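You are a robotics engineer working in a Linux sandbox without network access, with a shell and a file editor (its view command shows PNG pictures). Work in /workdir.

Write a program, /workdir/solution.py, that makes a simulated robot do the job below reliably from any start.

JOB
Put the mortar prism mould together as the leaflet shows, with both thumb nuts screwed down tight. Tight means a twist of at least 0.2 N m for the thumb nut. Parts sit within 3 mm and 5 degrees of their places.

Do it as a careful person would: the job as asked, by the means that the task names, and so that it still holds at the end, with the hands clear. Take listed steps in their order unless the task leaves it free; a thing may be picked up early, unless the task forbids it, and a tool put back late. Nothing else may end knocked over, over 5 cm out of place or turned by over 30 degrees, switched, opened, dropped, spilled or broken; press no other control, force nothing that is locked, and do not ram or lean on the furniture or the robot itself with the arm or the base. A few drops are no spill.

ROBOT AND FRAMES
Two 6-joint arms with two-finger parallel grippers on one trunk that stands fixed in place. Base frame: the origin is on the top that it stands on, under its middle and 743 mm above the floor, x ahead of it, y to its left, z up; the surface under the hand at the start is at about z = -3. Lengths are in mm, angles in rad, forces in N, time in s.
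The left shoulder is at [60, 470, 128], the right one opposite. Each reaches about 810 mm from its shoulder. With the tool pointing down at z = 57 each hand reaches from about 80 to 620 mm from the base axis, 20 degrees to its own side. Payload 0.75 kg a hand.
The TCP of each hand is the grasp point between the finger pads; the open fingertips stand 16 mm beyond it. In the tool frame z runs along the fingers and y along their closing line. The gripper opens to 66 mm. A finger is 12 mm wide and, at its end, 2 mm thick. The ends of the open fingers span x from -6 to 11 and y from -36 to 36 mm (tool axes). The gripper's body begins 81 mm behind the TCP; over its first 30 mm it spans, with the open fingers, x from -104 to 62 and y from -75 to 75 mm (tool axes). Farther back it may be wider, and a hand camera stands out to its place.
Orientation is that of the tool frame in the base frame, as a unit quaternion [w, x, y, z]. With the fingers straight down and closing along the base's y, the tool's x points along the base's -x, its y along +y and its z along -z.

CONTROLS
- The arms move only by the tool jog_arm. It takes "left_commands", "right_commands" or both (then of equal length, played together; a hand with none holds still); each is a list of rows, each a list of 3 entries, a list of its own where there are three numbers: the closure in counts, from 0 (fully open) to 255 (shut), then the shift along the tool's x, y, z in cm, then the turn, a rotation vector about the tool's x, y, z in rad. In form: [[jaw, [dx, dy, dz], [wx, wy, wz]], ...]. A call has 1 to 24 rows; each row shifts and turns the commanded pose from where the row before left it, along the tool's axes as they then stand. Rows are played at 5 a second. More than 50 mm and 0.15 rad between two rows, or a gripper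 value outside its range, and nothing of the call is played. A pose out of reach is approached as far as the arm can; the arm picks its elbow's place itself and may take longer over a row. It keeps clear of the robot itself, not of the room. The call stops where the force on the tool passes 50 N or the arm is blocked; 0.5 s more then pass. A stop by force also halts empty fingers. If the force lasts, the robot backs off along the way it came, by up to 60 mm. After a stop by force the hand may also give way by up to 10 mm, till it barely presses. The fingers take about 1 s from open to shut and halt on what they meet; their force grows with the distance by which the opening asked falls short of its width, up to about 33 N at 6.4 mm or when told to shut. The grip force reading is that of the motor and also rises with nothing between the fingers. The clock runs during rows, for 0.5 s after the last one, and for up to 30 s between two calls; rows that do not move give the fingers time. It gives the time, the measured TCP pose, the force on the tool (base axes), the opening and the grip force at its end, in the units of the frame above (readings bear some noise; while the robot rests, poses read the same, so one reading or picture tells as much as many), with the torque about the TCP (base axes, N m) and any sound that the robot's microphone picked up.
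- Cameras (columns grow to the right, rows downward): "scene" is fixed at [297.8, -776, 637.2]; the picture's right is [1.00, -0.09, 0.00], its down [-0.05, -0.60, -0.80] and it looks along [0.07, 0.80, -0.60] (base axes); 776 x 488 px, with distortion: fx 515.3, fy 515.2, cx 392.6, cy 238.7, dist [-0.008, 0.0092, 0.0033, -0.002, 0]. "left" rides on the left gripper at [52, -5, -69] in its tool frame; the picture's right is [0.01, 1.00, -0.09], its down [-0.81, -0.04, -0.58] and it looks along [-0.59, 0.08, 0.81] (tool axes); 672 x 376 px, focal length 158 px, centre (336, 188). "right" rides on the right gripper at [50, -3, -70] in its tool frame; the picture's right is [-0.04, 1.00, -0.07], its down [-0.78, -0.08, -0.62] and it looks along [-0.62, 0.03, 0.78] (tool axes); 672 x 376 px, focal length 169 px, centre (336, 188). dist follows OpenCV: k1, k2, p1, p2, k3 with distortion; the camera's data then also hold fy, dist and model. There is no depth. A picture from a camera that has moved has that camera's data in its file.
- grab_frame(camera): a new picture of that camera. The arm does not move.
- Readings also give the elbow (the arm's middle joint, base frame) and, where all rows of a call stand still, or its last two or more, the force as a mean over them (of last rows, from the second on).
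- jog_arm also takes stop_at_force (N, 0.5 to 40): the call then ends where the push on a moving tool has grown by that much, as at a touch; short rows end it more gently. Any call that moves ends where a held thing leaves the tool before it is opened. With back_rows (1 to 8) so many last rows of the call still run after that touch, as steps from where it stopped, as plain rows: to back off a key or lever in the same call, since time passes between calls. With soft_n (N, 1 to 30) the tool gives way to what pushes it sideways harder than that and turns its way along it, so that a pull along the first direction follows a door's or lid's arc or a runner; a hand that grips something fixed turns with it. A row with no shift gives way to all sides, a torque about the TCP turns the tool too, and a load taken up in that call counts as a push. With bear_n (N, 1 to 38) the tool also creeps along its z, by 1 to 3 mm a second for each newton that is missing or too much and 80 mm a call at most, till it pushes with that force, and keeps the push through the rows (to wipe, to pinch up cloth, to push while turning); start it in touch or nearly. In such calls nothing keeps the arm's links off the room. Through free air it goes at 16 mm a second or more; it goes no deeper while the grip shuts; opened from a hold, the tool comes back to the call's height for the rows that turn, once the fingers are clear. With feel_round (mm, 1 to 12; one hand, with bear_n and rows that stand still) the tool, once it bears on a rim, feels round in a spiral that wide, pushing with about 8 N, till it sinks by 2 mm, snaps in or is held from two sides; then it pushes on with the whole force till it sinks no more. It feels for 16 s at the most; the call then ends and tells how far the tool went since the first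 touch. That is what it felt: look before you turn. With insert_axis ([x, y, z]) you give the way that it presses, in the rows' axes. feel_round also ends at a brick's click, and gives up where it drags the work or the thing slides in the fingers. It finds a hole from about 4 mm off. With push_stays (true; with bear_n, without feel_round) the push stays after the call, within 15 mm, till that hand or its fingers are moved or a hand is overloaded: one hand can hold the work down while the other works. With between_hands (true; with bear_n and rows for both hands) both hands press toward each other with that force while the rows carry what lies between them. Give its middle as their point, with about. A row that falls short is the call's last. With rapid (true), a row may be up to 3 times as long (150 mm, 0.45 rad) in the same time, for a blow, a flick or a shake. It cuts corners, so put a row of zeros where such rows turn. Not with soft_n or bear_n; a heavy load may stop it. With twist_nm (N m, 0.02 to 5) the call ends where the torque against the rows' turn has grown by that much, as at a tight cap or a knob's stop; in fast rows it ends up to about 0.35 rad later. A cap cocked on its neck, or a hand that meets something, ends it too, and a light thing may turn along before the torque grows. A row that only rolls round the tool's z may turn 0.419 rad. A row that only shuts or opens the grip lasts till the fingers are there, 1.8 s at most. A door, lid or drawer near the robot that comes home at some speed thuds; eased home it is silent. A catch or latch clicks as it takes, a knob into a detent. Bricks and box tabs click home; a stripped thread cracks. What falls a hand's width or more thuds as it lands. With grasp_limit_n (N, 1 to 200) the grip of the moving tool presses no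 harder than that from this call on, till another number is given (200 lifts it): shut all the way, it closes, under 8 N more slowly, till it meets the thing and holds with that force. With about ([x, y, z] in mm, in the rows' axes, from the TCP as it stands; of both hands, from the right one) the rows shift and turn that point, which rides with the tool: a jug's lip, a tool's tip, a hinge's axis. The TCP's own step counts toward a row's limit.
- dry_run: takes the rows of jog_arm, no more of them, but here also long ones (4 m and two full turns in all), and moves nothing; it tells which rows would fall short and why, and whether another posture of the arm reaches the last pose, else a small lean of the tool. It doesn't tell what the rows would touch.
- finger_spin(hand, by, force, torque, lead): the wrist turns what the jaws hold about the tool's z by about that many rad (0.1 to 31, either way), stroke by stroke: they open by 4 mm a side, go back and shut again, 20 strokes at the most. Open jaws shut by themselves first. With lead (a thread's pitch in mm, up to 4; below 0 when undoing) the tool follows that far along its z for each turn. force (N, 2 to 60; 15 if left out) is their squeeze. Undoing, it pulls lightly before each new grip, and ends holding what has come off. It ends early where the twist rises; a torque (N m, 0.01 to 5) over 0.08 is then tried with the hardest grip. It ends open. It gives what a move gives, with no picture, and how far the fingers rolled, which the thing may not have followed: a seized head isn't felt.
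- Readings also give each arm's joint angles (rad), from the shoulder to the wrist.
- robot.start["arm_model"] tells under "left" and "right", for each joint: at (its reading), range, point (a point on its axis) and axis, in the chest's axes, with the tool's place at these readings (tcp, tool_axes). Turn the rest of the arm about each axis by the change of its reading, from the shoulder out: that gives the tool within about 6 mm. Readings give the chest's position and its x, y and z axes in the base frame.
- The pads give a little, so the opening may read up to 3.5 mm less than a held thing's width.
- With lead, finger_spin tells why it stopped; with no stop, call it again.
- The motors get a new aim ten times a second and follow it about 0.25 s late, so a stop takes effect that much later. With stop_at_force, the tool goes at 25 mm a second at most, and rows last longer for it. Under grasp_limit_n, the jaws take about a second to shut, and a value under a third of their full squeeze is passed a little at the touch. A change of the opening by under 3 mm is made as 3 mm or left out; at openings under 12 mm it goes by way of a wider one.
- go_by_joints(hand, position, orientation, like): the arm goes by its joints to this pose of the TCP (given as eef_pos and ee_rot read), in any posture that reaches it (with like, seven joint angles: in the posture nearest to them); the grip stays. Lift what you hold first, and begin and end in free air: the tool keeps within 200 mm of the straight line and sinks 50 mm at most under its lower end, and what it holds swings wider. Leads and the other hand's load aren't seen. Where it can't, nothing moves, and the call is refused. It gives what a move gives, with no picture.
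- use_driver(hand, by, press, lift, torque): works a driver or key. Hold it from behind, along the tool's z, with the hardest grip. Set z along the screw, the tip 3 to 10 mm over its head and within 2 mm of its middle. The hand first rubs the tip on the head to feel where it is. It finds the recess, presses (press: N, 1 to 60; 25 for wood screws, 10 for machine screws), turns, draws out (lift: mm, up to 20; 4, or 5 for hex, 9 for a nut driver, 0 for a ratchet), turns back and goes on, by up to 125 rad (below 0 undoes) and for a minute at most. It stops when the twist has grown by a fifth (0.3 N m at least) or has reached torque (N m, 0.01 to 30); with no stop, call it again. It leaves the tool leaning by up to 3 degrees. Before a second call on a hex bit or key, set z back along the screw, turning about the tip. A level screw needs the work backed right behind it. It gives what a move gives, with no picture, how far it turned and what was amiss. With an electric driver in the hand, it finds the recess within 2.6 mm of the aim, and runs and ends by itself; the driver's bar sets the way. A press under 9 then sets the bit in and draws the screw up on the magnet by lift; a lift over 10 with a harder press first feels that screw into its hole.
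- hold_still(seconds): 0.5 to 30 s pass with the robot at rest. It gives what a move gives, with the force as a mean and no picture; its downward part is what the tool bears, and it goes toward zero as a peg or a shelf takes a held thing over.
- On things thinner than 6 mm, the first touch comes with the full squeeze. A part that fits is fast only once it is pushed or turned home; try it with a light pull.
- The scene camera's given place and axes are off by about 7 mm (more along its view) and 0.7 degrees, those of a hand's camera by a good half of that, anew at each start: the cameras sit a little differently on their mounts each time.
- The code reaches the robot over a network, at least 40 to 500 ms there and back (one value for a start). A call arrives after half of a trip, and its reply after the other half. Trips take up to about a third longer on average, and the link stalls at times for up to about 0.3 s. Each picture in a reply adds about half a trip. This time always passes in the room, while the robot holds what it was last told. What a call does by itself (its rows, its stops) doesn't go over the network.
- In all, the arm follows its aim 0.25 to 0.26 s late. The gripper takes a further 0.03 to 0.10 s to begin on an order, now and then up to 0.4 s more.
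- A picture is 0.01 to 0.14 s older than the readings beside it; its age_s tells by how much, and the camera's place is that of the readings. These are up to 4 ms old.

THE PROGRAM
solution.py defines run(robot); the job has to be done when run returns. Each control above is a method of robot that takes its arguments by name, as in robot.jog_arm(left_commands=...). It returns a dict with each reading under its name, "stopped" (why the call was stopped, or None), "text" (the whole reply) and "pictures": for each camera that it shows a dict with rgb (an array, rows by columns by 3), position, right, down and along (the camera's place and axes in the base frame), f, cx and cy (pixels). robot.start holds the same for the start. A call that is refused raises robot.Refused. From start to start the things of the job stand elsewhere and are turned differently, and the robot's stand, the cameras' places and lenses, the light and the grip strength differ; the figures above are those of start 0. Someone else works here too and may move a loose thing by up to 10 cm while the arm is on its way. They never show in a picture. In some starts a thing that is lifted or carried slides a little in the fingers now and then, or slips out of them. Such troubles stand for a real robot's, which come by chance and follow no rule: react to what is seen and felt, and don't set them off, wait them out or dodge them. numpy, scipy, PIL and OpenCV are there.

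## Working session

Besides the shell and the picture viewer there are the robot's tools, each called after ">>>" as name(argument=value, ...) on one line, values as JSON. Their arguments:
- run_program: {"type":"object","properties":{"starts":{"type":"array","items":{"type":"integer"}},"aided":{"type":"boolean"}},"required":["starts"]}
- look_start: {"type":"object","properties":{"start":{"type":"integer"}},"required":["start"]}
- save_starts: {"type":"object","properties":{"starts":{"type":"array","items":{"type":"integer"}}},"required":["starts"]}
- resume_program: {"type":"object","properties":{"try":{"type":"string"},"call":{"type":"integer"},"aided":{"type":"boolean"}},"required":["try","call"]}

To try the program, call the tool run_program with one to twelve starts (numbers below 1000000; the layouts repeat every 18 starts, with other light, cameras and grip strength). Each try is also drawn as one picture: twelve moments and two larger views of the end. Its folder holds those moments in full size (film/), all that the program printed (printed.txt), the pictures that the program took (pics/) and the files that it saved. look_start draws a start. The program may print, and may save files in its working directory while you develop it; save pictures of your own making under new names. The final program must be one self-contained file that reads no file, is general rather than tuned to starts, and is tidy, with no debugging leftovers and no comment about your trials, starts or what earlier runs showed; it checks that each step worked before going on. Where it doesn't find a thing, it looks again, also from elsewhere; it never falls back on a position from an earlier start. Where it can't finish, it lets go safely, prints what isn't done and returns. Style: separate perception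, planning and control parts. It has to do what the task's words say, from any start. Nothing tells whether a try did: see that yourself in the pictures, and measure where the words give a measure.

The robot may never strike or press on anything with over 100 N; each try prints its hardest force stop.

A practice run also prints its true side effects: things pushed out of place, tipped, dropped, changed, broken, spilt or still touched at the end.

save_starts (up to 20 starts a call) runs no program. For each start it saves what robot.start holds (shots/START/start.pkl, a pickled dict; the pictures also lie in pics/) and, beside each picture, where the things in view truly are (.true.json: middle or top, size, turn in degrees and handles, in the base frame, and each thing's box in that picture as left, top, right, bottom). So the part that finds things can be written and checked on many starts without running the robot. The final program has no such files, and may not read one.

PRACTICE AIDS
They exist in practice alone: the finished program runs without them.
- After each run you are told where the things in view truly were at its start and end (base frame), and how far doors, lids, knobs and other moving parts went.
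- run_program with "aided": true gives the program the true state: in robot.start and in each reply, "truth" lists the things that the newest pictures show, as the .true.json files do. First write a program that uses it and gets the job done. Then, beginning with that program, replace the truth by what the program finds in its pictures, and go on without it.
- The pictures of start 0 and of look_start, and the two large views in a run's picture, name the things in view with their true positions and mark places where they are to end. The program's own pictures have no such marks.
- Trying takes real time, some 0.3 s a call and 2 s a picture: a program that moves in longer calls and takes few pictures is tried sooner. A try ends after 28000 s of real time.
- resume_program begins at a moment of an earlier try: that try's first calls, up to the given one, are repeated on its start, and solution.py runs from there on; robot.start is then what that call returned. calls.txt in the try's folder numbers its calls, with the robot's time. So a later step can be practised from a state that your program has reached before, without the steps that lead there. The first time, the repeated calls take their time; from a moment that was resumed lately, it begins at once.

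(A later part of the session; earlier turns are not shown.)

```bash
cd /workdir/dev; cat src/00_head.py src/10_shapes.py src/20_model.py
```

```text
"""Assemble the mortar prism mould: two end plates, two thumb nuts, four dividers.

The file has five parts: geometry and models, perception, planning, control, and the job.
Lengths are in mm and angles in rad; poses are 4 x 4 matrices in the robot's base frame.
"""
import contextlib
import itertools
import math
from collections import defaultdict, namedtuple
from functools import cached_property, partial

import cv2
import numpy as np
from scipy.spatial.transform import Rotation

DEG = math.pi / 180
UP = np.array([0.0, 0.0, 1.0])


class Trouble(Exception):
    """A step did not work as it should."""


# ======================================================================================
# Geometry and models
# ======================================================================================

def pose(rotation=np.eye(3), position=(0, 0, 0)):
    matrix = np.eye(4)
    matrix[:3, :3] = rotation
    matrix[:3, 3] = position
    return matrix


def shift(x=0.0, y=0.0, z=0.0):
    return pose(position=(x, y, z))


def turn(x=0.0, y=0.0, z=0.0):
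    """The pose of a rotation vector."""
    return pose(cv2.Rodrigues(np.array([x, y, z], float))[0])


def down(yaw=0.0):
    """A tool that points straight down."""
    return turn(z=yaw) @ turn(y=math.pi)


def twist(six):
    """The pose of a shift and a rotation vector."""
    return pose(cv2.Rodrigues(np.array(six[3:], float))[0], six[:3])


def inverse(matrix):
    return np.linalg.inv(matrix)


def carry(matrix, points):
    return np.asarray(points, float) @ matrix[:3, :3].T + matrix[:3, 3]


def rotation_vector(matrix):
    return Rotation.from_matrix(matrix[:3, :3]).as_rotvec()


def difference(goal, now):
    """Shift and rotation vector, in base axes, that lead from one pose to another."""
    return np.r_[goal[:3, 3] - now[:3, 3], rotation_vector(goal[:3, :3] @ now[:3, :3].T)]


def between(start, end, share):
    step = difference(end, start) * share
    return pose(turn(*step[3:])[:3, :3] @ start[:3, :3], start[:3, 3] + step[:3])


def along(start, end):
    """The frame at the start of a line, with x along it and z as upright as can be."""
    x = unit(np.subtract(end, start))
    y = unit(np.cross(UP, x))
    return pose(np.column_stack([x, y, np.cross(x, y)]), start)


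def norm(vector):
    return float(np.linalg.norm(vector))


def unit(vector):
    return np.asarray(vector, float) / max(norm(vector), 1e-9)


def heading(vector):
    return math.atan2(vector[1], vector[0])


def lean(matrix):
    """Angle between a pose's z axis and the vertical."""
    return math.acos(np.clip(matrix[2, 2], -1, 1))


class Shape:
    """A body made of boxes and upright cylinders, with sample points on its sharp edges."""

    def __init__(self, middle=(0, 0, 0), brass=False):
        self.middle = np.array(middle, float)
        self.brass = brass                   # known by its colour's outline, not by all its edges
        self.boxes = []                      # (low corner, high corner)
        self.cylinders = []                  # (x, y, radius, bottom, top)
        self.flanks = []                     # (radius, heights) on the outline of a round body
        self.ridges = []                     # (start, end) of the long edges by which it is found
        self.samples = np.zeros((0, 7))      # point, direction of the edge, trust

    def line(self, start, end, count, trust=1.0):
        start, end = np.array(start, float), np.array(end, float)
        share = np.arange(1, count + 1)[:, None] / (count + 1)
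        rest = np.tile(np.r_[unit(end - start), trust], (count, 1))
        self.samples = np.vstack([self.samples, np.c_[start + share * (end - start), rest]])

    def rectangle(self, x, y, z, counts, trust=1.0):
        for side in (-1, 1):
            self.line((-x, side * y, z), (x, side * y, z), counts[0], trust)
            self.line((side * x, -y, z), (side * x, y, z), counts[1], trust)

    def circle(self, x, y, z, radius, count, trust=1.0):
        angle = (np.arange(count) + 0.5) * 2 * math.pi / count
        cos, sin, one = np.cos(angle), np.sin(angle), np.ones(count)
        ring = np.c_[x + radius * cos, y + radius * sin, z * one, -sin, cos, 0 * one, trust * one]
        self.samples = np.vstack([self.samples, ring])

    def edges(self, eye):
        """The edge samples, with those of the outline that round bodies show to this eye."""
        rows = [self.samples]
        for radius, heights in self.flanks:
            spread = math.acos(min(1.0, radius / max(norm(eye[:2]), 1e-6)))
            for angle in (heading(eye) - spread, heading(eye) + spread):
                x, y = radius * math.cos(angle), radius * math.sin(angle)
                rows.append([(x, y, z, 0, 0, 1, 1) for z in heights])
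        return np.vstack(rows)

    @cached_property
    def skin(self):
        """Some points on the main faces, each with the face's normal."""
        rows = []
        for (low, high), normal in itertools.product(self.boxes[:2], np.vstack([np.eye(3), -np.eye(3)])):
            middle, half = np.add(low, high) / 2, np.subtract(high, low) / 2
            shares = [[n] if n else [0] if h < 8 else [-0.75, 0.75] if h < 40 else [-0.9, -0.3, 0.3, 0.9]
                      for n, h in zip(normal, half)]
            rows += [np.r_[middle + half * share, normal] for share in itertools.product(*shares)]
        for (x, y, radius, bottom, top), (u, v) in itertools.product(self.cylinders, ((1, 0), (0, 1), (-1, 0), (0, -1))):
            rows.append((x + radius * u, y + radius * v, (bottom + top) / 2, u, v, 0))
        return np.array(rows)

    def hides(self, points, eye, margin):
        """Which points the body, grown by the margin, hides from the eye."""
        ray = eye - points
        ray[np.abs(ray) < 1e-9] = 1e-9
        hidden = np.zeros(len(points), bool)
        for low, high in self.boxes:
            a, b = (np.subtract(low, margin) - points) / ray, (np.add(high, margin) - points) / ray
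            hidden |= np.minimum(a, b).max(1).clip(0) < np.maximum(a, b).min(1).clip(None, 1)
        for x, y, radius, bottom, top in self.cylinders:
            offset = points[:, :2] - (x, y)
            square = (ray[:, :2] ** 2).sum(1)
            middle = -(offset * ray[:, :2]).sum(1) / square
            half = np.sqrt((middle ** 2 - ((offset ** 2).sum(1) - (radius + margin) ** 2) / square).clip(0))
            a, b = (bottom - margin - points[:, 2]) / ray[:, 2], (top + margin - points[:, 2]) / ray[:, 2]
            hidden |= (np.maximum(middle - half, np.minimum(a, b)).clip(0)
                       < np.minimum(middle + half, np.maximum(a, b)).clip(None, 1))
        return hidden

    def distance(self, points):
        """Distance of each point from the body, below zero inside it."""
        excesses = [np.maximum(low - points, points - high) for low, high in self.boxes]
        for x, y, radius, bottom, top in self.cylinders:
            excesses.append(np.c_[np.hypot(points[:, 0] - x, points[:, 1] - y) - radius,
                                  np.maximum(bottom - points[:, 2], points[:, 2] - top)])
        return np.min([np.linalg.norm(e.clip(0), axis=1) + e.max(1).clip(None, 0) for e in excesses], 0)


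# The kit's proportions, for walls 40 high. Its true scale is measured.
WALL_HEIGHT = 40.0
BASE_X, BASE_Y, BASE_THICKNESS = 140.0, 95.0, 14.0
STUD_X, STUD_TOP, PIN_Y = 111.9, 18.3, 24.1
WALL_INNER, GROOVE_FLOOR, WALL_OUTER, WALL_Y = -31.05, -27.65, -20.1, 86.0
FOOT_END, FOOT_Y, FOOT_TOP = 13.8, 33.0, 5.0
GROOVES = (-75.3, -25.1, 25.1, 75.3)
DIVIDER_X, DIVIDER_Y, CHAMFER, RACK_TOP = 82.5, 4.35, 0.5, 9.0
NUT_TOP, HEAD_BOTTOM, FLANGE_TOP = 51.5, 37.5, 4.0
NUT_RISE = 11.4                                        # a nut that stands higher over its seat has missed the stud
HEAD_RADIUS, SHAFT_RADIUS, FLANGE_RADIUS = 13.5, 6.9, 10.2
LEAFLET_X, LEAFLET_LENGTH, LEAFLET_SLOPE = 210.0, 322.0, 53.5 * DEG


def base_shape():
    """Origin: the middle of the top face; x runs from stud to stud."""
    shape = Shape()
    shape.boxes.append(((-BASE_X, -BASE_Y, -BASE_THICKNESS), (BASE_X, BASE_Y, 0)))
    shape.ridges = [((-BASE_X, BASE_Y, 0), (BASE_X, BASE_Y, 0)), ((BASE_X, -BASE_Y, 0), (BASE_X, BASE_Y, 0))]
    shape.rectangle(BASE_X, BASE_Y, 0, (60, 40))
    shape.rectangle(BASE_X, BASE_Y, -BASE_THICKNESS, (30, 20), 0.1)
    for x in (-STUD_X, STUD_X):
        shape.cylinders.append((x, 0, 3, 0, STUD_TOP))
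        shape.circle(x, 0, STUD_TOP, 3, 12)
        for y in (-PIN_Y, PIN_Y):
            shape.circle(x, y, 8, 1.5, 6)
    return shape


def plate_shape():
    """Origin: the lower end of the stud hole; x points from the wall to the foot."""
    shape = Shape((WALL_OUTER, 0, WALL_HEIGHT / 2))
    shape.boxes += [((GROOVE_FLOOR, -WALL_Y, 0), (WALL_OUTER, WALL_Y, WALL_HEIGHT)),
                    ((GROOVE_FLOOR, -FOOT_Y, 0), (FOOT_END, FOOT_Y, FOOT_TOP))]
    shape.ridges = [((x, -WALL_Y, z), (x, WALL_Y, z)) for x in (WALL_OUTER, WALL_INNER) for z in (WALL_HEIGHT, 0)]
    marks = [-WALL_Y] + [y + side * 6.7 for y in GROOVES for side in (-1, 1)] + [WALL_Y]
    for start, end in zip(marks[::2], marks[1::2]):
        shape.boxes.append(((WALL_INNER, start, 0), (WALL_OUTER, end, WALL_HEIGHT)))
        shape.line((WALL_INNER, start, WALL_HEIGHT), (WALL_INNER, end, WALL_HEIGHT), int(end - start) // 3)
        shape.line((WALL_INNER, start, 0), (WALL_INNER, end, 0), int(end - start) // 8, 0.1)
    for y in GROOVES:
        shape.line((GROOVE_FLOOR, y - 6.7, WALL_HEIGHT), (GROOVE_FLOOR, y + 6.7, WALL_HEIGHT), 3)
        for side in (-1, 1):
            shape.line((WALL_INNER, y + side * 6.7, WALL_HEIGHT), (GROOVE_FLOOR, y + side * 6.7, WALL_HEIGHT), 2)
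            shape.line((WALL_INNER, y + side * 5.4, 0), (WALL_INNER, y + side * 5.4, 35), 4, 0.5)
    for side in (-1, 1):
        shape.line((WALL_INNER, side * WALL_Y, WALL_HEIGHT), (WALL_OUTER, side * WALL_Y, WALL_HEIGHT), 4)
        for x in (WALL_INNER, WALL_OUTER):
            shape.line((x, side * WALL_Y, 0), (x, side * WALL_Y, WALL_HEIGHT), 6, 0.5)
        shape.line((WALL_OUTER, side * FOOT_Y, 0), (WALL_OUTER, side * WALL_Y, 0), 6, 0.1)
        shape.line((WALL_OUTER, side * FOOT_Y, FOOT_TOP), (FOOT_END, side * FOOT_Y, FOOT_TOP), 10)
        shape.circle(0, side * PIN_Y, FOOT_TOP, 3.4, 12)
    shape.circle(0, 0, FOOT_TOP, 4.5, 14)
    shape.line((WALL_OUTER, -WALL_Y, WALL_HEIGHT), (WALL_OUTER, WALL_Y, WALL_HEIGHT), 44)
    shape.line((WALL_OUTER, -FOOT_Y, FOOT_TOP), (WALL_OUTER, FOOT_Y, FOOT_TOP), 10, 0.5)
    shape.line((FOOT_END, -FOOT_Y, FOOT_TOP), (FOOT_END, FOOT_Y, FOOT_TOP), 18)
    return shape


def divider_shape(standing=True):
    """Origin: the middle of the lower edge, which shows badly while it stands; x runs along it."""
    shape = Shape((0, 0, WALL_HEIGHT / 2))
    shape.boxes.append(((-DIVIDER_X, -DIVIDER_Y, 0), (DIVIDER_X, DIVIDER_Y, WALL_HEIGHT)))
    shape.ridges = [((-DIVIDER_X, DIVIDER_Y, WALL_HEIGHT), (DIVIDER_X, DIVIDER_Y, WALL_HEIGHT))]
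    shape.rectangle(DIVIDER_X, DIVIDER_Y, WALL_HEIGHT, (40, 7))
    shape.rectangle(DIVIDER_X, DIVIDER_Y, 0, *((10, 2), 0.1) if standing else ((40, 7), 1))
    for x, y in itertools.product((-DIVIDER_X, DIVIDER_X), (-DIVIDER_Y, DIVIDER_Y)):
        shape.line((x, y, 0), (x, y, WALL_HEIGHT), *(8, 0.5) if standing else (14, 1))
    return shape


def nut_shape():
    """Origin: the mouth of the bore; z points to the knurled head."""
    shape = Shape((0, 0, NUT_TOP / 2), brass=True)
    for radius, bottom, top, count in ((FLANGE_RADIUS, 0, FLANGE_TOP, 2),
                                       (SHAFT_RADIUS, FLANGE_TOP, HEAD_BOTTOM, 14),
                                       (HEAD_RADIUS, HEAD_BOTTOM, NUT_TOP, 6)):
        shape.cylinders.append((0, 0, radius, bottom, top))
        shape.flanks.append((radius, np.linspace(bottom, top, count + 2)[1:-1]))
        if radius > SHAFT_RADIUS:
            shape.circle(0, 0, bottom, radius, int(2.4 * radius))
            shape.circle(0, 0, top, radius, int(2.4 * radius))
    return shape


def leaflet_shape():
    """Origin: the middle of the lower edge; y runs up the sheet. The box includes its stand."""
    shape = Shape((0, LEAFLET_LENGTH / 2, 0))
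    shape.boxes.append(((-LEAFLET_X, 0, -150), (LEAFLET_X, LEAFLET_LENGTH, 0)))
    shape.ridges = [((-LEAFLET_X, 0, 0), (LEAFLET_X, 0, 0))]
    shape.rectangle(LEAFLET_X, LEAFLET_LENGTH / 2, 0, (50, 40))
    shape.samples[:, :3] += shape.middle
    return shape


def block_shape(low, high):
    shape = Shape(np.add(low, high) / 2)
    shape.boxes.append((low, high))
    return shape


def post_shape(radius, height):
    shape = Shape((0, 0, height / 2))
    shape.cylinders.append((0, 0, radius, 0, height))
    return shape


def finger_corners(opening, side):
    """A finger's outline as its camera sees it: knee, tip (three corners) and heel, in the tool frame."""
    corners = np.array([(19.67, 23.34, -35), (9.7, 1.67, 14.5), (9.7, 0, 14.5), (0.1, -0.1, 14.25), (-24.06, 6.63, -52)])
    return (corners + (0, opening / 2, 0)) * (1, side, 1)


def fingers_shape(opening):
    shape = Shape()
    for side in (-1, 1):
        knee, outer, front, back, heel = finger_corners(opening, side)
        shape.line(knee, outer, 25)
        shape.line(front, back, 6)
        shape.line(back, heel, 25)
    return shape


# A finger from its tip up: z, its back and front, its thickness. Balls (x, y, z, radius) round rail, camera and housing.
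FINGER = ((14, -3, 10, 2), (7, -5, 11, 5), (0, -6, 13, 8), (-10, -9, 15, 12), (-22, -13, 17, 18), (-35, -18, 20, 23),
          (-50, -24, 32, 23), (-65, -26, 45, 23))
HOUSING = np.array([*((x, y, -96, 24) for x in (-12, 18) for y in range(-60, 61, 24)), (56, -12, -77, 22), (56, 12, -77, 22),
                    (-90, 0, -108, 28), (-82, 0, -135, 38), (-50, 0, -125, 34), (0, 0, -135, 45), (0, 0, -170, 45)], float)
SHOULDER_RADIUS = 86.0                                 # the robot lets its hand come no nearer


def hand_balls(opening):
    """Balls (x, y, z, radius) in the tool frame that cover a hand."""
    fingers = [(x, side * (opening / 2 + y), z, 1.5 - z / 15) for z, back, front, thick in FINGER
               for x in np.linspace(back, front, 2 + (front - back) // 15) for side in (-1, 1) for y in (0, thick)]
    return np.vstack([fingers, HOUSING])


def hand_shape(opening):
    """A hand, with some room to spare before and behind its fingers."""
    shape = Shape()
    for (end, *_), (z, back, front, thick) in zip(FINGER, FINGER[1:]):
        shape.boxes.append(((back - 8, -opening / 2 - thick, z), (front + 8, opening / 2 + thick, end)))
    shape.cylinders = [(x, y, radius, z - 0.7 * radius, z + 0.7 * radius) for x, y, z, radius in HOUSING]
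    return shape


BASE, PLATE, DIVIDER, NUT, LEAFLET, RACK = "base", "end plate", "divider", "thumb nut", "leaflet", "rack"
SHAPES = {BASE: base_shape(), PLATE: plate_shape(), DIVIDER: divider_shape(), NUT: nut_shape(),
          LEAFLET: leaflet_shape(), RACK: block_shape((-80, -92, 0), (180, 92, RACK_TOP - 1))}
FALLEN_SHAPES = {**SHAPES, DIVIDER: divider_shape(False)}
KIT = {PLATE: 2, NUT: 2, DIVIDER: 4}     # in the leaflet's order
GRIP_WIDTH = {PLATE: WALL_OUTER - WALL_INNER, DIVIDER: 2 * (DIVIDER_Y + CHAMFER), NUT: 2 * HEAD_RADIUS}
EDGE_WIDTH = {PLATE: FOOT_TOP, DIVIDER: WALL_HEIGHT}
# A part on its side: the height of its middle, its lean and its turn about its own axis in degrees.
LYING = {PLATE: (WALL_OUTER - WALL_INNER, 90, 180), DIVIDER: (DIVIDER_Y + 2 * CHAMFER, 90, 90), NUT: (12.3, 85.5, 0)}
# The mast between the arms with its foot, and the arms' feet.
ROBOT_BODIES = [(shift(0, 10), post_shape(58, 70)), (shift(45, 10) @ turn(y=-0.34), post_shape(30, 600)),
                *((shift(60, y), shape) for y in (-470, 470)
                  for shape in (block_shape((-200, -102, 0), (102, 102, 20)), post_shape(68, 110)))]
WEIGHT = {PLATE: 6.3, DIVIDER: 5.0, NUT: 1.0}


class Unknown:
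    """Numbers that are fitted to the pictures, with what is expected of them beforehand."""

    def __init__(self, spread, expected=0.0):
        self.spread = np.array(spread, float, ndmin=1)
        self.expected = np.zeros(len(self.spread)) + expected
        self.value = self.expected.copy()


def pose_spread(across, height, tilt, yaw):
    return np.array([across, across, height, tilt, tilt, yaw])


MOVING_JOINTS = [0, 1, 3, 4, 5, 6]
PAD_MIDDLE = (3.0, 0.0, 10.0)


def joint_distance(start, end):
    """About how far the arm's parts go between two postures."""
    return norm((end - start) * (550, 450, 350, 250, 250, 290))


class ArmModel:
    """One arm's kinematics, with the errors that lie between its readings and the truth.

    The joints are waist, shoulder, elbow, forearm roll, wrist pitch and wrist roll. Both arms
    count them the same way round, from the arm stretched straight up.
    """

    def __init__(self, start, side):
        data = start["arm_model"][side]
        points = np.array(data["point"]) + start["chest position"]
        self.side = side
        self.shoulder, elbow, wrist = points[[1, 3, 5]]
        tool = pose(Rotation.from_matrix(np.transpose(data["tool_axes"])).as_matrix(), start[side + "_eef_pos"])
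        self.lengths = (norm(elbow - self.shoulder), norm(wrist - elbow), norm(tool[:3, 3] - wrist))
        mirror = np.sign(data["axis"][0][2])
        ahead, _, above = carry(turn(z=-mirror * data["at"][0]), elbow - self.shoulder)
        self.signs = np.array([mirror, 1, 1, mirror, 1, mirror])
        self.zero = (math.atan2(ahead, above) - data["at"][1]) * np.array([0, 1, -1, 0, 0, 0])
        self.limits = np.take(data["range"], MOVING_JOINTS, 0) + self.zero[:, None]
        self.given_mount = inverse(tool) @ camera_pose(start["pictures"][side])
        self.half_view = start["pictures"][side]["cy"] / start["pictures"][side]["f"]
        self.bench_yellowness = 0.0          # as its camera shows it
        self.mount_error = Unknown([4, 4, 9, 0.4 * DEG, 0.4 * DEG, 0.4 * DEG])
        self.joint_error = Unknown(np.array([1.0, 0.8, 0.8, 3, 2, 3]) * DEG)
        self.sag = Unknown([0.003, 0.003, 0.003])
        self.stand_error = Unknown([1.5, 1.5, 1.5, 0.2 * DEG, 0.2 * DEG, 0.01 * DEG])
        self.strength = 11.3
        self.drift = None
        self.forget_drift()

    def forget_drift(self, share=1.0):
        """The drift is the error left at one place and load; it is fitted anew at each."""
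        self.drift = Unknown(share * pose_spread(1.2, 1.5, 0.35 * DEG, 0.35 * DEG))

    def unknowns(self):
        return [self.mount_error, self.joint_error, self.sag, self.stand_error]

    def mount(self):
        return self.given_mount @ twist(self.mount_error.value)

    def chain(self, joints):
        """The tool's pose as the robot reckons it, and each joint's axis and place."""
        rotation, place, axes, places = np.eye(3), self.shoulder, [], []
        upper, fore, hand = self.lengths
        for angle, axis, length in zip(joints, (2, 1, 1, 2, 1, 2), (0, upper, fore, 0, hand, 0)):
            cos, sin = math.cos(angle), math.sin(angle)
            axes.append(rotation[:, axis])
            places.append(place)
            rotation = rotation @ (((cos, -sin, 0), (sin, cos, 0), (0, 0, 1)) if axis == 2
                                   else ((cos, 0, sin), (0, 1, 0), (-sin, 0, cos)))
            place = place + length * rotation[:, 2]
        return pose(rotation, place), np.array(axes), np.array(places)

    def reckoned(self, joints):
        return self.chain(joints)[0]

    def jacobian(self, joints, point):
        _, axes, places = self.chain(joints)
        return np.vstack([np.cross(axes, point - places).T, axes.T])

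    def solve(self, tool):
        """The joints for a reckoned pose; beyond reach, those of the stretched arm."""
        upper, fore, hand = self.lengths
        x, y, z = tool[:3, 3] - hand * tool[:3, 2] - self.shoulder
        elbow = math.acos(max(-1, min(1, (x * x + y * y + z * z - upper ** 2 - fore ** 2) / (2 * upper * fore))))
        shoulder = math.atan2(math.hypot(x, y), z) - math.atan2(fore * math.sin(elbow), upper + fore * math.cos(elbow))
        waist = math.atan2(y, x)
        rest = (turn(z=waist) @ turn(y=shoulder + elbow)).T @ tool
        return np.array([waist, shoulder, elbow, math.atan2(rest[1, 2], rest[0, 2]),
                         math.atan2(math.hypot(rest[0, 2], rest[1, 2]), rest[2, 2]),
                         math.atan2(rest[2, 1], -rest[2, 0])])

    def read(self, reading):
        """The joints in a reply: the encoders' coarse steps, refined by the tool's position."""
        joints = np.take(reading[self.side + "_joint angles"], MOVING_JOINTS) * self.signs + self.zero
        place = self.reckoned(joints)[:3, 3]
        effect = self.jacobian(joints, place)[:3]
        miss = reading[self.side + "_eef_pos"] - place
        return joints + effect.T @ np.linalg.solve(effect @ effect.T + 120 ** 2 * np.eye(3), miss)

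    def bend(self, joints):
        """How far the true joints lie from their readings."""
        _, axes, places = self.chain(joints)
        levers = np.cross(places[5] - places[[1, 2, 4]], -UP) / self.lengths[0]
        bend = self.joint_error.value.copy()
        bend[[1, 2, 4]] += self.sag.value * (levers * axes[[1, 2, 4]]).sum(1)
        return bend

    def tool(self, joints, drift=None):
        """Where the tool truly is at these readings."""
        return (twist(self.stand_error.value) @ self.reckoned(joints + self.bend(joints))
                @ twist((drift or self.drift).value))

    def joints_for(self, tool):
        """The readings at which the tool truly has this pose."""
        true = self.solve(inverse(twist(self.stand_error.value)) @ tool @ inverse(twist(self.drift.value)))
        return true - self.bend(true - self.joint_error.value)

    def burden(self, joints, weight):
        """About how far the shoulder's load is over what it lifts with ease, in N m."""
        tool, _, places = self.chain(joints)
        radii = (np.array([places[2], places[4], tool[:3, 3]]) - self.shoulder) @ turn(z=joints[0])[:3, 0] / 1000
        return radii @ (8.1, 8.6, 2.9 + weight) - self.strength

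    def leeway(self, joints):
        """How far a posture is from the joints' stops, a stretched elbow, a straight wrist and a hand at the shoulder."""
        gaps = np.linalg.norm(carry(self.reckoned(joints), HOUSING[:, :3]) - self.shoulder, axis=1) - HOUSING[:, 3]
        return min((joints - self.limits[:, 0]).min(), (self.limits[:, 1] - joints).min(),
                   joints[2] - 0.25, joints[4] - 0.3, (gaps.min() - SHOULDER_RADIUS) / 50)


class Part:
    """A thing of the kit. Its pose counts from its parent: the bench, the base, or a hand that holds it."""

    def __init__(self, name, scale, parent, local, spread, shape=None):
        self.name, self.scale, self.shape = name, scale, shape or SHAPES[name]
        self.parent = self.pivot = self.anchor = self.error = None
        self.seat = None                     # which seat of the mould it has, if any
        self.tight = False                   # of a nut
        self.tries = 0                       # to pick it up where it lies
        self.place(parent, local, spread)

    def place(self, parent, local, spread):
        """The spread counts along the parent's axes, and about the part's middle or the pads that hold it."""
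        self.parent, self.error = parent, Unknown(spread)
        if self.name == DIVIDER and not self.held:
            self.shape = (SHAPES if local[2, 2] > 0.9 else FALLEN_SHAPES)[DIVIDER]
        self.pivot = shift(*(PAD_MIDDLE if self.held else carry(local, self.size * self.shape.middle)))
        self.anchor = inverse(self.pivot) @ local

    @property
    def size(self):
        return self.scale.value[0]

    @property
    def weight(self):
        return WEIGHT[self.name] * self.size ** 3

    @property
    def fitted(self):
        return self.seat is not None

    @property
    def held(self):
        return isinstance(self.parent, ArmModel)

    def local(self):
        return self.pivot @ twist(self.error.value) @ self.anchor

    def pose(self):
        """In the base frame, or in the tool frame while it is held."""
        return self.local() if self.held else self.parent.pose() @ self.local()

    def matrix(self):
        """Like pose, for points of the unscaled shape."""
        return self.pose() * (self.size, self.size, self.size, 1)

    def middle(self):
        return carry(self.matrix(), self.shape.middle)

    def outline(self):
        return carry(self.matrix(), self.shape.samples[::3, :3])

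    def distance(self, points):
        return self.size * self.shape.distance(carry(inverse(self.matrix()), points))

    def unknowns(self):
        return [self.error, self.scale] + ([] if self.held else self.parent.unknowns())


class Bench:
    def __init__(self):
        self.height = Unknown(6.0, -3.0)

    def pose(self):
        return shift(z=self.height.value[0])

    def unknowns(self):
        return [self.height]


# A place for a part: its pose on the parent, and the height over it from which something guides it.
Place = namedtuple("Place", "parent local entry")


def place_pose(place):
    return place.parent.pose() @ place.local


def resting_place(part):
    return Place(part.parent, part.local(), 0)


def seats(base, name):
    """The places that the leaflet gives to the parts of this name."""
    if name == DIVIDER:
        return [Place(base, shift(y=y * base.size), WALL_HEIGHT * base.size) for y in GROOVES]
    height = FOOT_TOP * (name == NUT)
    return [Place(base, turn(z=yaw) @ shift(STUD_X * base.size, 0, height * base.size), (STUD_TOP + 1.7 - height) * base.size)
            for yaw in (0, math.pi)]


def height_over(part, place):
    return part.middle()[2] - carry(place_pose(place), part.size * part.shape.middle)[2]


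def is_in(part, seat):
    """Whether a part sits in a seat. A nut need only have the stud in its bore."""
    relative = inverse(place_pose(seat)) @ part.matrix()
    if part.name == NUT:
        return norm(relative[:2, 3]) < 3.5 and relative[2, 3] <= NUT_RISE * part.size and lean(part.pose()) < 12 * DEG
    stray = part.size * part.shape.distance(carry(relative, part.shape.samples[:, :3]) / part.size).max()
    return stray < 4.5                       # what misses its pins or grooves is further off
```

```bash
cd /workdir/dev; cat src/30_view.py src/35_search.py
```

```text
# ======================================================================================
# Perception
# ======================================================================================

GAMMA = 2.2


def camera_pose(picture):
    axes = np.column_stack([picture["right"], picture["down"], picture["along"]])
    return pose(Rotation.from_matrix(axes).as_matrix(), picture["position"])


def edge_field(image, floor, blur):
    """Per pixel, how clearly an edge runs there (0 to 1), as a vector at twice its normal's angle."""
    gx, gy = cv2.Sobel(image, -1, 1, 0) / 8, cv2.Sobel(image, -1, 0, 1) / 8
    xx, yy, xy = (gx * gx).sum(2), (gy * gy).sum(2), (gx * gy).sum(2)
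    return cv2.GaussianBlur(np.dstack([xx - yy, 2 * xy]) / (xx + yy + floor)[..., None], (0, 0), blur)


def fall_field(image, floor, blur):
    """Per pixel, how clearly the value falls there (0 to 1), as a vector down the slope."""
    fall = -np.dstack([cv2.Sobel(image, -1, 1, 0), cv2.Sobel(image, -1, 0, 1)]) / 8
    square = (fall ** 2).sum(2, keepdims=True)
    return cv2.GaussianBlur(fall * np.sqrt(square) / (square + floor), (0, 0), blur)


def normals_of(directions):
    return directions[..., ::-1] * (1, -1) / (np.linalg.norm(directions, axis=-1, keepdims=True) + 1e-12)


def doubled(normals):
    return np.stack([normals[..., 0] ** 2 - normals[..., 1] ** 2, 2 * normals.prod(-1)], -1)


class View:
    """A picture of a hand camera, with the arm's readings at that time."""

    def __init__(self, model, picture, opening):
        self.model, self.rgb, self.opening = model, picture["rgb"], opening
        self.focal, self.centre = picture["f"], np.array([picture["cx"], picture["cy"]]) - 0.5
        self.joints = model.solve(camera_pose(picture) @ inverse(model.given_mount))
        self.drift = model.drift
        self.wobble = Unknown(pose_spread(0.25, 0.25, 0.1 * DEG, 0.1 * DEG))
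        self.light = cv2.GaussianBlur((self.rgb.astype(np.float32) / 255) ** GAMMA, (0, 0), 0.6)
        logs = np.log(cv2.GaussianBlur(self.rgb.astype(np.float32), (0, 0), 0.6) + 15)
        self.yellowness = logs[..., 1] - logs[..., 2]
        self.warmth = logs[..., 0] - logs[..., 2]    # lowest on steel and paper
        self.clear = self.mask_fingers()
        self.strange, self.steel = self.clear, None  # see Scene.sort_pixels

    def mask_fingers(self):
        """Mark the pixels that show the room rather than the hand."""
        height, width = self.rgb.shape[:2]
        hand = np.zeros((height, width), np.uint8)
        for side in (-1, 1):
            corners = self.project(carry(self.frames()[1], finger_corners(self.opening, side)))
            knee, heel = corners[0], corners[-1]
            outline = np.vstack([corners, heel + (0, height), (knee[0] + side * width, 2 * height),
                                 knee + (side * width, -0.05 * width)])
            cv2.fillPoly(hand, [outline.round().astype(np.int32)], 1)
        hand[[0, -1]] = hand[:, [0, -1]] = 1
        return cv2.dilate(hand, np.ones((5, 5), np.uint8)) == 0

    def unknowns(self):
        return self.model.unknowns() + [self.drift, self.wobble]

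    def tool(self):
        return self.model.tool(self.joints, self.drift) @ twist(self.wobble.value)

    def frames(self):
        """The matrices that lead into the camera's frame: from the base frame, and from the tool frame."""
        mount = self.model.mount()
        return inverse(np.array([self.tool() @ mount, mount]))

    def project(self, points):
        return points[..., :2] / np.maximum(points[..., 2:], 1) * self.focal + self.centre

    def lookup(self, image, pixels):
        index = np.clip(np.round(pixels), 0, (image.shape[1] - 1, image.shape[0] - 1)).astype(int)
        return image[index[..., 1], index[..., 0]]

    def pixels(self, points):
        return self.project(carry(self.frames()[0], points))

    def at_height(self, pixels, heights):
        """Where the rays through these pixels meet those heights."""
        camera = inverse(self.frames()[0])
        rays = np.insert((pixels - self.centre) / self.focal, 2, 1, -1) @ camera[:3, :3].T
        return camera[:3, 3] + rays * ((heights - camera[2, 3]) / np.minimum(rays[..., 2], -1e-3))[..., None]

    @cached_property
    def edge_field(self):
        return edge_field(255 * self.light ** (1 / GAMMA), 40, 1.5) * self.clear[..., None]

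    @cached_property
    def brass(self):
        """Highest on the nuts, whatever the shading. On a bench as yellow as they are, their red has to tell."""
        red = float(np.clip(8 * (self.model.bench_yellowness - 0.35), 0, 3))
        return (self.yellowness + red * (self.warmth - self.yellowness)) / (1 + red / 4)

    @cached_property
    def brass_field(self):
        return fall_field(self.brass, 1e-3, 1.5) * self.clear[..., None]

    @cached_property
    def segments(self):
        """The straight edges in the picture, as pairs of pixels."""
        images = cv2.cvtColor(self.rgb, cv2.COLOR_RGB2GRAY), (200 * self.warmth + 70).clip(0, 255).astype(np.uint8)
        found = [cv2.createLineSegmentDetector().detect(image)[0] for image in images]
        ends = np.vstack([np.zeros((0, 2, 2))] + [lines.reshape(-1, 2, 2) for lines in found if lines is not None])
        return ends[(np.linalg.norm(ends[:, 0] - ends[:, 1], axis=1) > 25) & self.lookup(self.clear, ends.mean(1))]

    def explained(self, parts):
        """Mark the pixels on the edges of these parts."""
        mask = np.zeros(self.clear.shape, np.uint8)
        for part in parts:
            if not part.held:
                _, pixels, normals, _ = self.visible_edges(part, parts)
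                dashes = pixels[:, None] + normals_of(normals)[:, None] * [[-3], [3]]
                cv2.polylines(mask, list(dashes.round().astype(np.int32)), False, 1, 2)
        return mask > 0

    def strange_segments(self):
        return self.segments[self.lookup(self.strange, np.linspace(self.segments[:, 0], self.segments[:, 1], 12)).mean(0) > 0.4]

    def support(self, pixels, normals, brass=False):
        """How well the picture bears out new edges with these normals at these pixels, from -1 to 1."""
        field, way = (self.brass_field, normals) if brass else (self.edge_field, doubled(normals))
        return (self.lookup(field, pixels) * way).sum(-1) * self.lookup(self.strange, pixels)

    def shows(self, points, others):
        """Which of these points are in sight."""
        shown, eye = self.lookup(self.clear, self.pixels(points)), inverse(self.frames()[0])[:3, 3]
        for other in others:
            back = inverse(other.matrix())
            shown[shown] = ~other.shape.hides(carry(back, points[shown]), carry(back, eye), 10 * (other.name not in KIT))
        return shown

    def visible_edges(self, part, others=()):
        """The part's edge samples in sight: their points, pixels, normals in the picture and trust."""
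        frames = self.frames()
        matrix = frames[int(part.held)] @ part.matrix()
        eye = inverse(matrix)[:3, 3]
        samples = part.shape.edges(eye)
        seen = carry(matrix, samples[:, :3])
        pixels = self.project(seen)
        keep = self.lookup(self.clear, pixels) & (seen[:, 2] > 20) & ~part.shape.hides(samples[:, :3], eye, -0.03)
        for other in others:
            if other is not part and keep.any() and (not other.held or other.parent is self.model):
                back = inverse(frames[int(other.held)] @ other.matrix())
                keep[keep] = ~other.shape.hides(carry(back, 0.98 * seen[keep]), back[:3, 3], 1.0)
        normals = normals_of(self.project(carry(matrix, samples[keep, :3] + 0.1 * samples[keep, 3:6])) - pixels[keep])
        edges = samples[keep, :3], pixels[keep], normals, samples[keep, 6]
        if not part.shape.brass:
            return edges
        inside, outside = (part.shape.hides(carry(inverse(matrix), 3 * seen[keep] + step * normals @ np.eye(2, 3)), eye, 0)
                           for step in (-3, 3))
        normals[outside] *= -1
        return tuple(values[inside != outside] for values in edges)

    def find_edges(self, pixels, normals, reach, brass=False):
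        """Look for an edge along each normal; gives its offset and how clear it is (0 to 1)."""
        steps = np.arange(-reach - 1, reach + 1.01, 0.5)
        line = pixels[:, None] + steps[:, None] * normals[:, None]
        aside = 0.8 * normals[:, None, ::-1] * (1, -1)
        profile = sum(cv2.remap(self.brass if brass else self.light, (line + k * aside).astype(np.float32), None,
                                cv2.INTER_CUBIC, borderMode=cv2.BORDER_REPLICATE) for k in (-1, 0, 1)) / 3
        fall = profile[:, :-2] - profile[:, 2:]
        slope = fall.clip(0) if brass else np.linalg.norm(fall, axis=2)
        gain = 330 if brass else 255 / GAMMA * profile[:, 2:-2].mean(2).clip(0.004) ** (1 / GAMMA - 1)
        before, here, after, steps = slope[:, :-2], slope[:, 1:-1], slope[:, 2:], steps[2:-2]
        contrast = gain * here * ((here >= before) & (here > after) & self.lookup(self.clear, line[:, 2:-2]))
        best = (contrast / (contrast + 15) * np.exp(-0.5 * (steps / (0.6 * reach)) ** 2)).argmax(1)
        before, here, after, contrast = (a[np.arange(len(best)), best] for a in (before, here, after, contrast))
        peak = (0.25 * (before - after) / np.minimum(before - 2 * here + after, -1e-9)).clip(-0.3, 0.3)
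        return steps[best] + peak, contrast ** 2 / (contrast ** 2 + 100)


def agreement(views, part, others=(), within=0.8, doubt=10.0):
    """The share of a part's edges in sight that the pictures show where they should be; less if they are few."""
    found, count = 0.0, doubt
    for view in views:
        _, pixels, normals, trust = view.visible_edges(part, others)
        if len(pixels):
            offsets, clearness = view.find_edges(pixels, normals, 2.5, part.shape.brass)
            found += (trust * clearness * (np.abs(offsets) < within * (1 + 0.5 * part.shape.brass))).sum()
            count += trust.sum()
    return found / count


def in_sight(view, part, others=()):
    """How much of a part's edges a picture can show."""
    return view.visible_edges(part, others)[3].sum()


def novelty(views, part, others):
    """The share of a part's edges in sight that are not those of other parts."""
    new, count = 0.0, 1e-9
    for view in views:
        _, pixels, _, trust = view.visible_edges(part, others)
        new += trust[~view.lookup(view.explained(others), pixels)].sum()
        count += trust.sum()
    return new / count


def near(views, part, count=5):
    """The views that show much of a part from nearby, the best first."""
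    distances = {view: norm(view.tool()[:3, 3] - part.middle()) for view in views}
    worths = {view: view.lookup(view.clear, view.pixels(part.outline())).mean() / (distance + 90) ** 2
              for view, distance in distances.items() if distance < 430}
    return sorted(filter(worths.get, worths), key=worths.get, reverse=True)[:count]


def slopes(function, unknowns, columns):
    """A function's value and its slopes by those of its unknowns that have columns, per unit of spread."""
    value, used, rates = function(), [], []
    for unknown in dict.fromkeys(unknowns):
        for index, column in enumerate(columns.get(unknown, ())):
            kept = unknown.value[index]
            unknown.value[index] += 1e-3 * unknown.spread[index]
            rates.append((function() - value) / 1e-3)
            unknown.value[index] = kept
            used.append(column)
    return value, used, np.reshape(rates, (len(used),) + value.shape)


def fit(sightings, unknowns, others=(), reaches=(4, 3, 2, 2, 1.5)):
    """Adjust the unknowns till the parts' edges lie on those in the pictures.

    Sightings are pairs of a view and a part; the others may hide them. Each reach is one round
    of looking for edges that many pixels off. Gives the unknowns' covariance.
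    """
    ends = np.cumsum([len(unknown.value) for unknown in unknowns])
    columns = {unknown: range(end - len(unknown.value), end) for unknown, end in zip(unknowns, ends)}
    for reach in reaches:
        cameras = {view: slopes(view.frames, view.unknowns(), columns) for view in {s[0] for s in sightings}}
        bodies = {part: slopes(part.matrix, part.unknowns(), columns) for part in {s[1] for s in sightings}}
        blocks = []
        for view, part in sightings:
            points, pixels, normals, trust = view.visible_edges(part, others)
            if len(points) < 4:
                continue
            offsets, clearness = view.find_edges(pixels, normals, reach, part.shape.brass)
            (frames, view_columns, frame_rates), (body, part_columns, body_rates) = cameras[view], bodies[part]
            frame = frames[int(part.held)]
            seen = carry(frame @ body, points)
            pull = np.c_[normals, -(normals * seen[:, :2]).sum(1) / seen[:, 2]] * view.focal / seen[:, 2:]
            by_entry = (pull[:, :, None] * np.c_[points, np.ones(len(points))][:, None]).reshape(-1, 12)
            rates = np.concatenate([frame_rates[:, int(part.held)] @ body, frame @ body_rates])
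            blocks.append((view_columns + part_columns, by_entry @ rates[:, :3].reshape(-1, 12).T,
                           offsets, trust * clearness / 0.5 ** 2, part.shape.brass))
        strain = np.concatenate([(u.value - u.expected) / u.spread for u in unknowns])
        step = np.zeros(ends[-1])
        for width in (0.8, 0.4, 0.3, 0.3):
            normal, right = np.eye(ends[-1]), -strain
            for used, rows, offsets, weights, brass in blocks:
                weights = weights / (1 + ((offsets - rows @ step[used]) / (width * reach)) ** 2) ** 2
                weighted = rows.T * weights
                if brass:                    # colour bleeds, so an outline that is wider all round tells little
                    weighted -= np.outer(weighted.sum(1), weights) / (weights.sum() + 10)
                normal[np.ix_(used, used)] += weighted @ rows
                right[used] += weighted @ offsets
            step = np.linalg.solve(normal, right)
        for unknown in unknowns:
            unknown.value += step[columns[unknown]] * unknown.spread
    spread = np.concatenate([unknown.spread for unknown in unknowns])
    return inverse(normal) * np.outer(spread, spread)


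def best_shift(view, parts, others, radius):
    """The shift in pixels at which some parts' edges best match the picture's."""
    shifts, marks = np.array(list(itertools.product(np.arange(-radius, radius + 1, 2), repeat=2))), 0
    for part in parts:
        _, pixels, normals, trust = view.visible_edges(part, others)
        marks += view.support(pixels + shifts[:, None], normals, part.shape.brass) @ trust
    return shifts[marks.argmax()]


def best_of(unknowns, guesses, improve, judge):
    """Improve each guess at the first unknown and keep the outcome that is judged best; gives its mark."""
    start, outcomes = [unknown.value.copy() for unknown in unknowns], []
    for guess in guesses:
        for unknown, value in zip(unknowns, [guess] + start[1:]):
            unknown.value = np.array(value, float)
        improve()
        outcomes.append((judge(), [unknown.value for unknown in unknowns]))
    mark, values = max(outcomes, key=lambda outcome: outcome[0])
    for unknown, value in zip(unknowns, values):
        unknown.value = value
    return mark


def fit_mount(model, pictures, opening):
    """Find the camera's place on the hand from its fingers, which stay sharp in a blend of pictures."""
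    blend = dict(pictures[0], rgb=np.mean([picture["rgb"] for picture in pictures], 0))
    view = View(model, blend, opening)
    view.clear[3:-3, 3:-3] = True
    fingers = Part("fingers", Unknown(1, 1), model, np.eye(4), np.ones(6), fingers_shape(opening))
    best_of([model.mount_error], itertools.product((-5, 0, 5), (-5, 0, 5), (-20, -10, 0, 10, 20), [0], [0], [0]),
            lambda: fit([(view, fingers)], [model.mount_error], (), (14, 10, 8, 5, 3, 2)),
            lambda: agreement([view], fingers, within=0.4))
    return view, fingers



def straight_lines(views, end_heights, lengths, region):
    """The pictures' straight edges, but for those of known parts, as lines in the room, best first.

    Each gets that pair of heights for its ends which the other pictures bear out best.
    """
    lines = []
    for view in views:
        ends = view.at_height(view.strange_segments()[:, None], np.array(end_heights))
        middle = ends[:, len(end_heights) // 2]
        length = np.linalg.norm(middle[:, 0] - middle[:, 1], axis=1)
        ends = ends[(lengths[0] < length) & (length < lengths[1]) & region(middle.mean(1))]
        support = np.zeros(ends.shape[:2])
        for other in views:
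            first, last = np.moveaxis(other.pixels(ends), 2, 0)
            support += other.support(np.linspace(first, last, 10)[1:-1], normals_of(last - first)).mean(0)
        lines += [(marks.max() * norm(np.subtract(*pairs[marks.argmax()])), pairs[marks.argmax()])
                  for marks, pairs in zip(support, ends)]
    return [line for _, line in sorted(lines, key=lambda entry: -entry[0])]


def poses_on_lines(shape, size, lines, rolls):
    """The poses that lay one of a shape's ridges on one of the lines, end on end, rolled about it."""
    on_lines = [along(*line[::way]) for line in lines for way in (1, -1)]
    on_ridges = [turn(x=way * roll) @ inverse(along(*size * np.array(ridge[::way])))
                 for ridge in shape.ridges for way in (1, -1) for roll in rolls]
    return (np.reshape(on_lines, (-1, 1, 4, 4)) @ np.array(on_ridges)).reshape(-1, 4, 4)


def rough_marks(views, shape, size, poses):
    """For many poses at once, how well the pictures bear out a steel shape's edges."""
    samples = shape.samples[shape.samples[:, 6] > 0.3][::3]
    points, ahead = (size * (samples[:, :3] + step * samples[:, 3:6]) @ poses[:, :3, :3].transpose(0, 2, 1)
                     + poses[:, None, :3, 3] for step in (0, 1))
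    marks = np.zeros(len(poses))
    for view in views:
        pixels = view.pixels(points)
        marks += view.support(pixels, normals_of(view.pixels(ahead) - pixels)).clip(0) @ samples[:, 6]
    return marks


def brass_spots(views, height, region, count):
    """The places at this height that are brassier than nearly all round them, best first."""
    grid = np.insert(np.mgrid[0:720:4.0, -660:660:4.0].transpose(1, 2, 0), 2, height, -1)
    ring = [(round(7 * math.cos(angle)), round(7 * math.sin(angle))) for angle in np.arange(8) * math.pi / 4]
    total, weight = np.zeros(grid.shape[:2]), np.full(grid.shape[:2], 0.5)
    for view in views:
        pixels = view.pixels(grid)
        brass = cv2.blur(view.lookup(view.brass, pixels).clip(np.median(view.brass[view.clear])), (3, 3))
        around = np.sort([np.roll(brass, step, (0, 1)) for step in ring], 0)[-3]
        seen = np.abs(view.lookup(view.steel, pixels)) * (250 / np.linalg.norm(grid - view.tool()[:3, 3], axis=2).clip(200)) ** 3
        total += seen * (brass - around)
        weight += seen
    contrast = total / weight * region(grid)
    peaks = np.argwhere((contrast == cv2.dilate(contrast, np.ones((9, 9), np.uint8))) & (contrast > 0))
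    return [grid[tuple(peak)] for peak in sorted(peaks, key=lambda peak: -contrast[tuple(peak)])[:count]]


def nut_marks(views, size, poses):
    """For many poses at once, how well the pictures bear out a nut's brass flanks and ends."""
    heights = np.array([2, 10, 17, 24, 31, 40, 44, 49])[:, None]
    radii = np.array([FLANGE_RADIUS] + [SHAFT_RADIUS] * 4 + [HEAD_RADIUS] * 3)[:, None]
    axis, mouth, marks = poses[:, None, :3, 2], poses[:, None, :3, 3], np.zeros(len(poses))
    for view in views:
        aside = np.cross(axis, mouth - inverse(view.frames()[0])[:3, 3])
        aside /= np.linalg.norm(aside, axis=2, keepdims=True)
        mark = 0
        for offset, outward in ((heights * axis + radii * aside, aside), (heights * axis - radii * aside, -aside),
                                (NUT_TOP * axis, axis), (0 * axis, -axis)):
            pixels = view.pixels(mouth + size * offset)
            normals = view.pixels(mouth + size * offset + outward) - pixels
            mark += view.support(pixels, normals / (np.linalg.norm(normals, axis=2, keepdims=True) + 1e-9), True).sum(1)
        marks += mark.clip(0) ** 2           # one clear view counts for more than many vague ones
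    return marks


def end_marks(view, size, poses):
    """How well the picture bears out the end of a held divider's top, for poses that put it ever further out.

    The top is plain up to its end, and there differs from what is beside it and beyond it.
    """
    points = size * np.array([(-np.sign(poses[0][0, 0]) * DIVIDER_X, y, WALL_HEIGHT) for y in (-8, 0, 8)])
    pixels = np.array([view.project(carry(where, points)) for where in view.frames()[1] @ poses])
    step, colours = 1.2 * unit(pixels[-1, 1] - pixels[0, 1]), np.log(cv2.blur(view.light, (3, 1)) + 0.02)
    inner, outer = (cv2.remap(colours, (pixels + way * step).astype(np.float32), None, cv2.INTER_LINEAR) for way in (-1, 1))
    across = np.linalg.norm(outer - inner, axis=2)[:, 1]
    beside, beyond = (np.linalg.norm(np.diff(row, axis=1), axis=2).min(1) for row in (inner, outer))
    before = np.r_[np.zeros(12), np.maximum.accumulate(across)[:-12]]
    return np.array([2, 1, -0.5, -2]) @ [contrast / (contrast + 0.3) for contrast in (across, beside, beyond, before)]


def ranked(poses, marks_of, middle):
    """The poses by their marks, with no more than a few at one place."""
    poses = poses[np.argsort(-marks_of(poses))]
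    cells, counts = map(tuple, np.round((poses @ np.r_[middle, 1])[:, :2] / 25)), defaultdict(itertools.count)
    return poses[[next(counts[cell]) < 5 for cell in cells]]


def lengthwise(shape, pace):
    """Shifts along a shape's length."""
    return [shift(*step * unit(np.subtract(*shape.ridges[0]))) for step in range(-30, 31, pace)]


def best_variants(poses, variants, marks_of):
    """For each pose, the best of these changes to it."""
    changed = poses[:, None] @ np.array(variants)
    return changed[np.arange(len(poses)), marks_of(changed.reshape(-1, 4, 4)).reshape(-1, len(variants)).argmax(1)]


def nuts_about(views, size, spot):
    """Poses of a nut that has one end at this spot, shaken into line with the pictures."""
    views = [view for view in views if view.lookup(view.clear, view.pixels(spot)) and norm(view.tool()[:3, 3] - spot) < 430]
    marks_of, random, middle = partial(nut_marks, views, size), np.random.default_rng(0), shift(z=size * NUT_TOP / 2)
    ways = [turn(), turn(y=math.pi)] + [turn(z=yaw * DEG) @ turn(y=85 * DEG) for yaw in range(0, 360, 20)]
    poses = best_variants(shift(*spot) @ np.array(ways),
                          [shift(0, y, -z * size) for y in (-5, 0, 5) for z in (2, 10, 34, 40, 46)], marks_of)
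    for reach in (3.0, 2.5, 1.5):
        shakes = reach * random.normal(0, [1, 1, 1, 0.04, 0.04, 0], (40, 6))
        poses = best_variants(poses, [turn()] + [middle @ twist(six) @ inverse(middle) for six in shakes], marks_of)
    return poses
```

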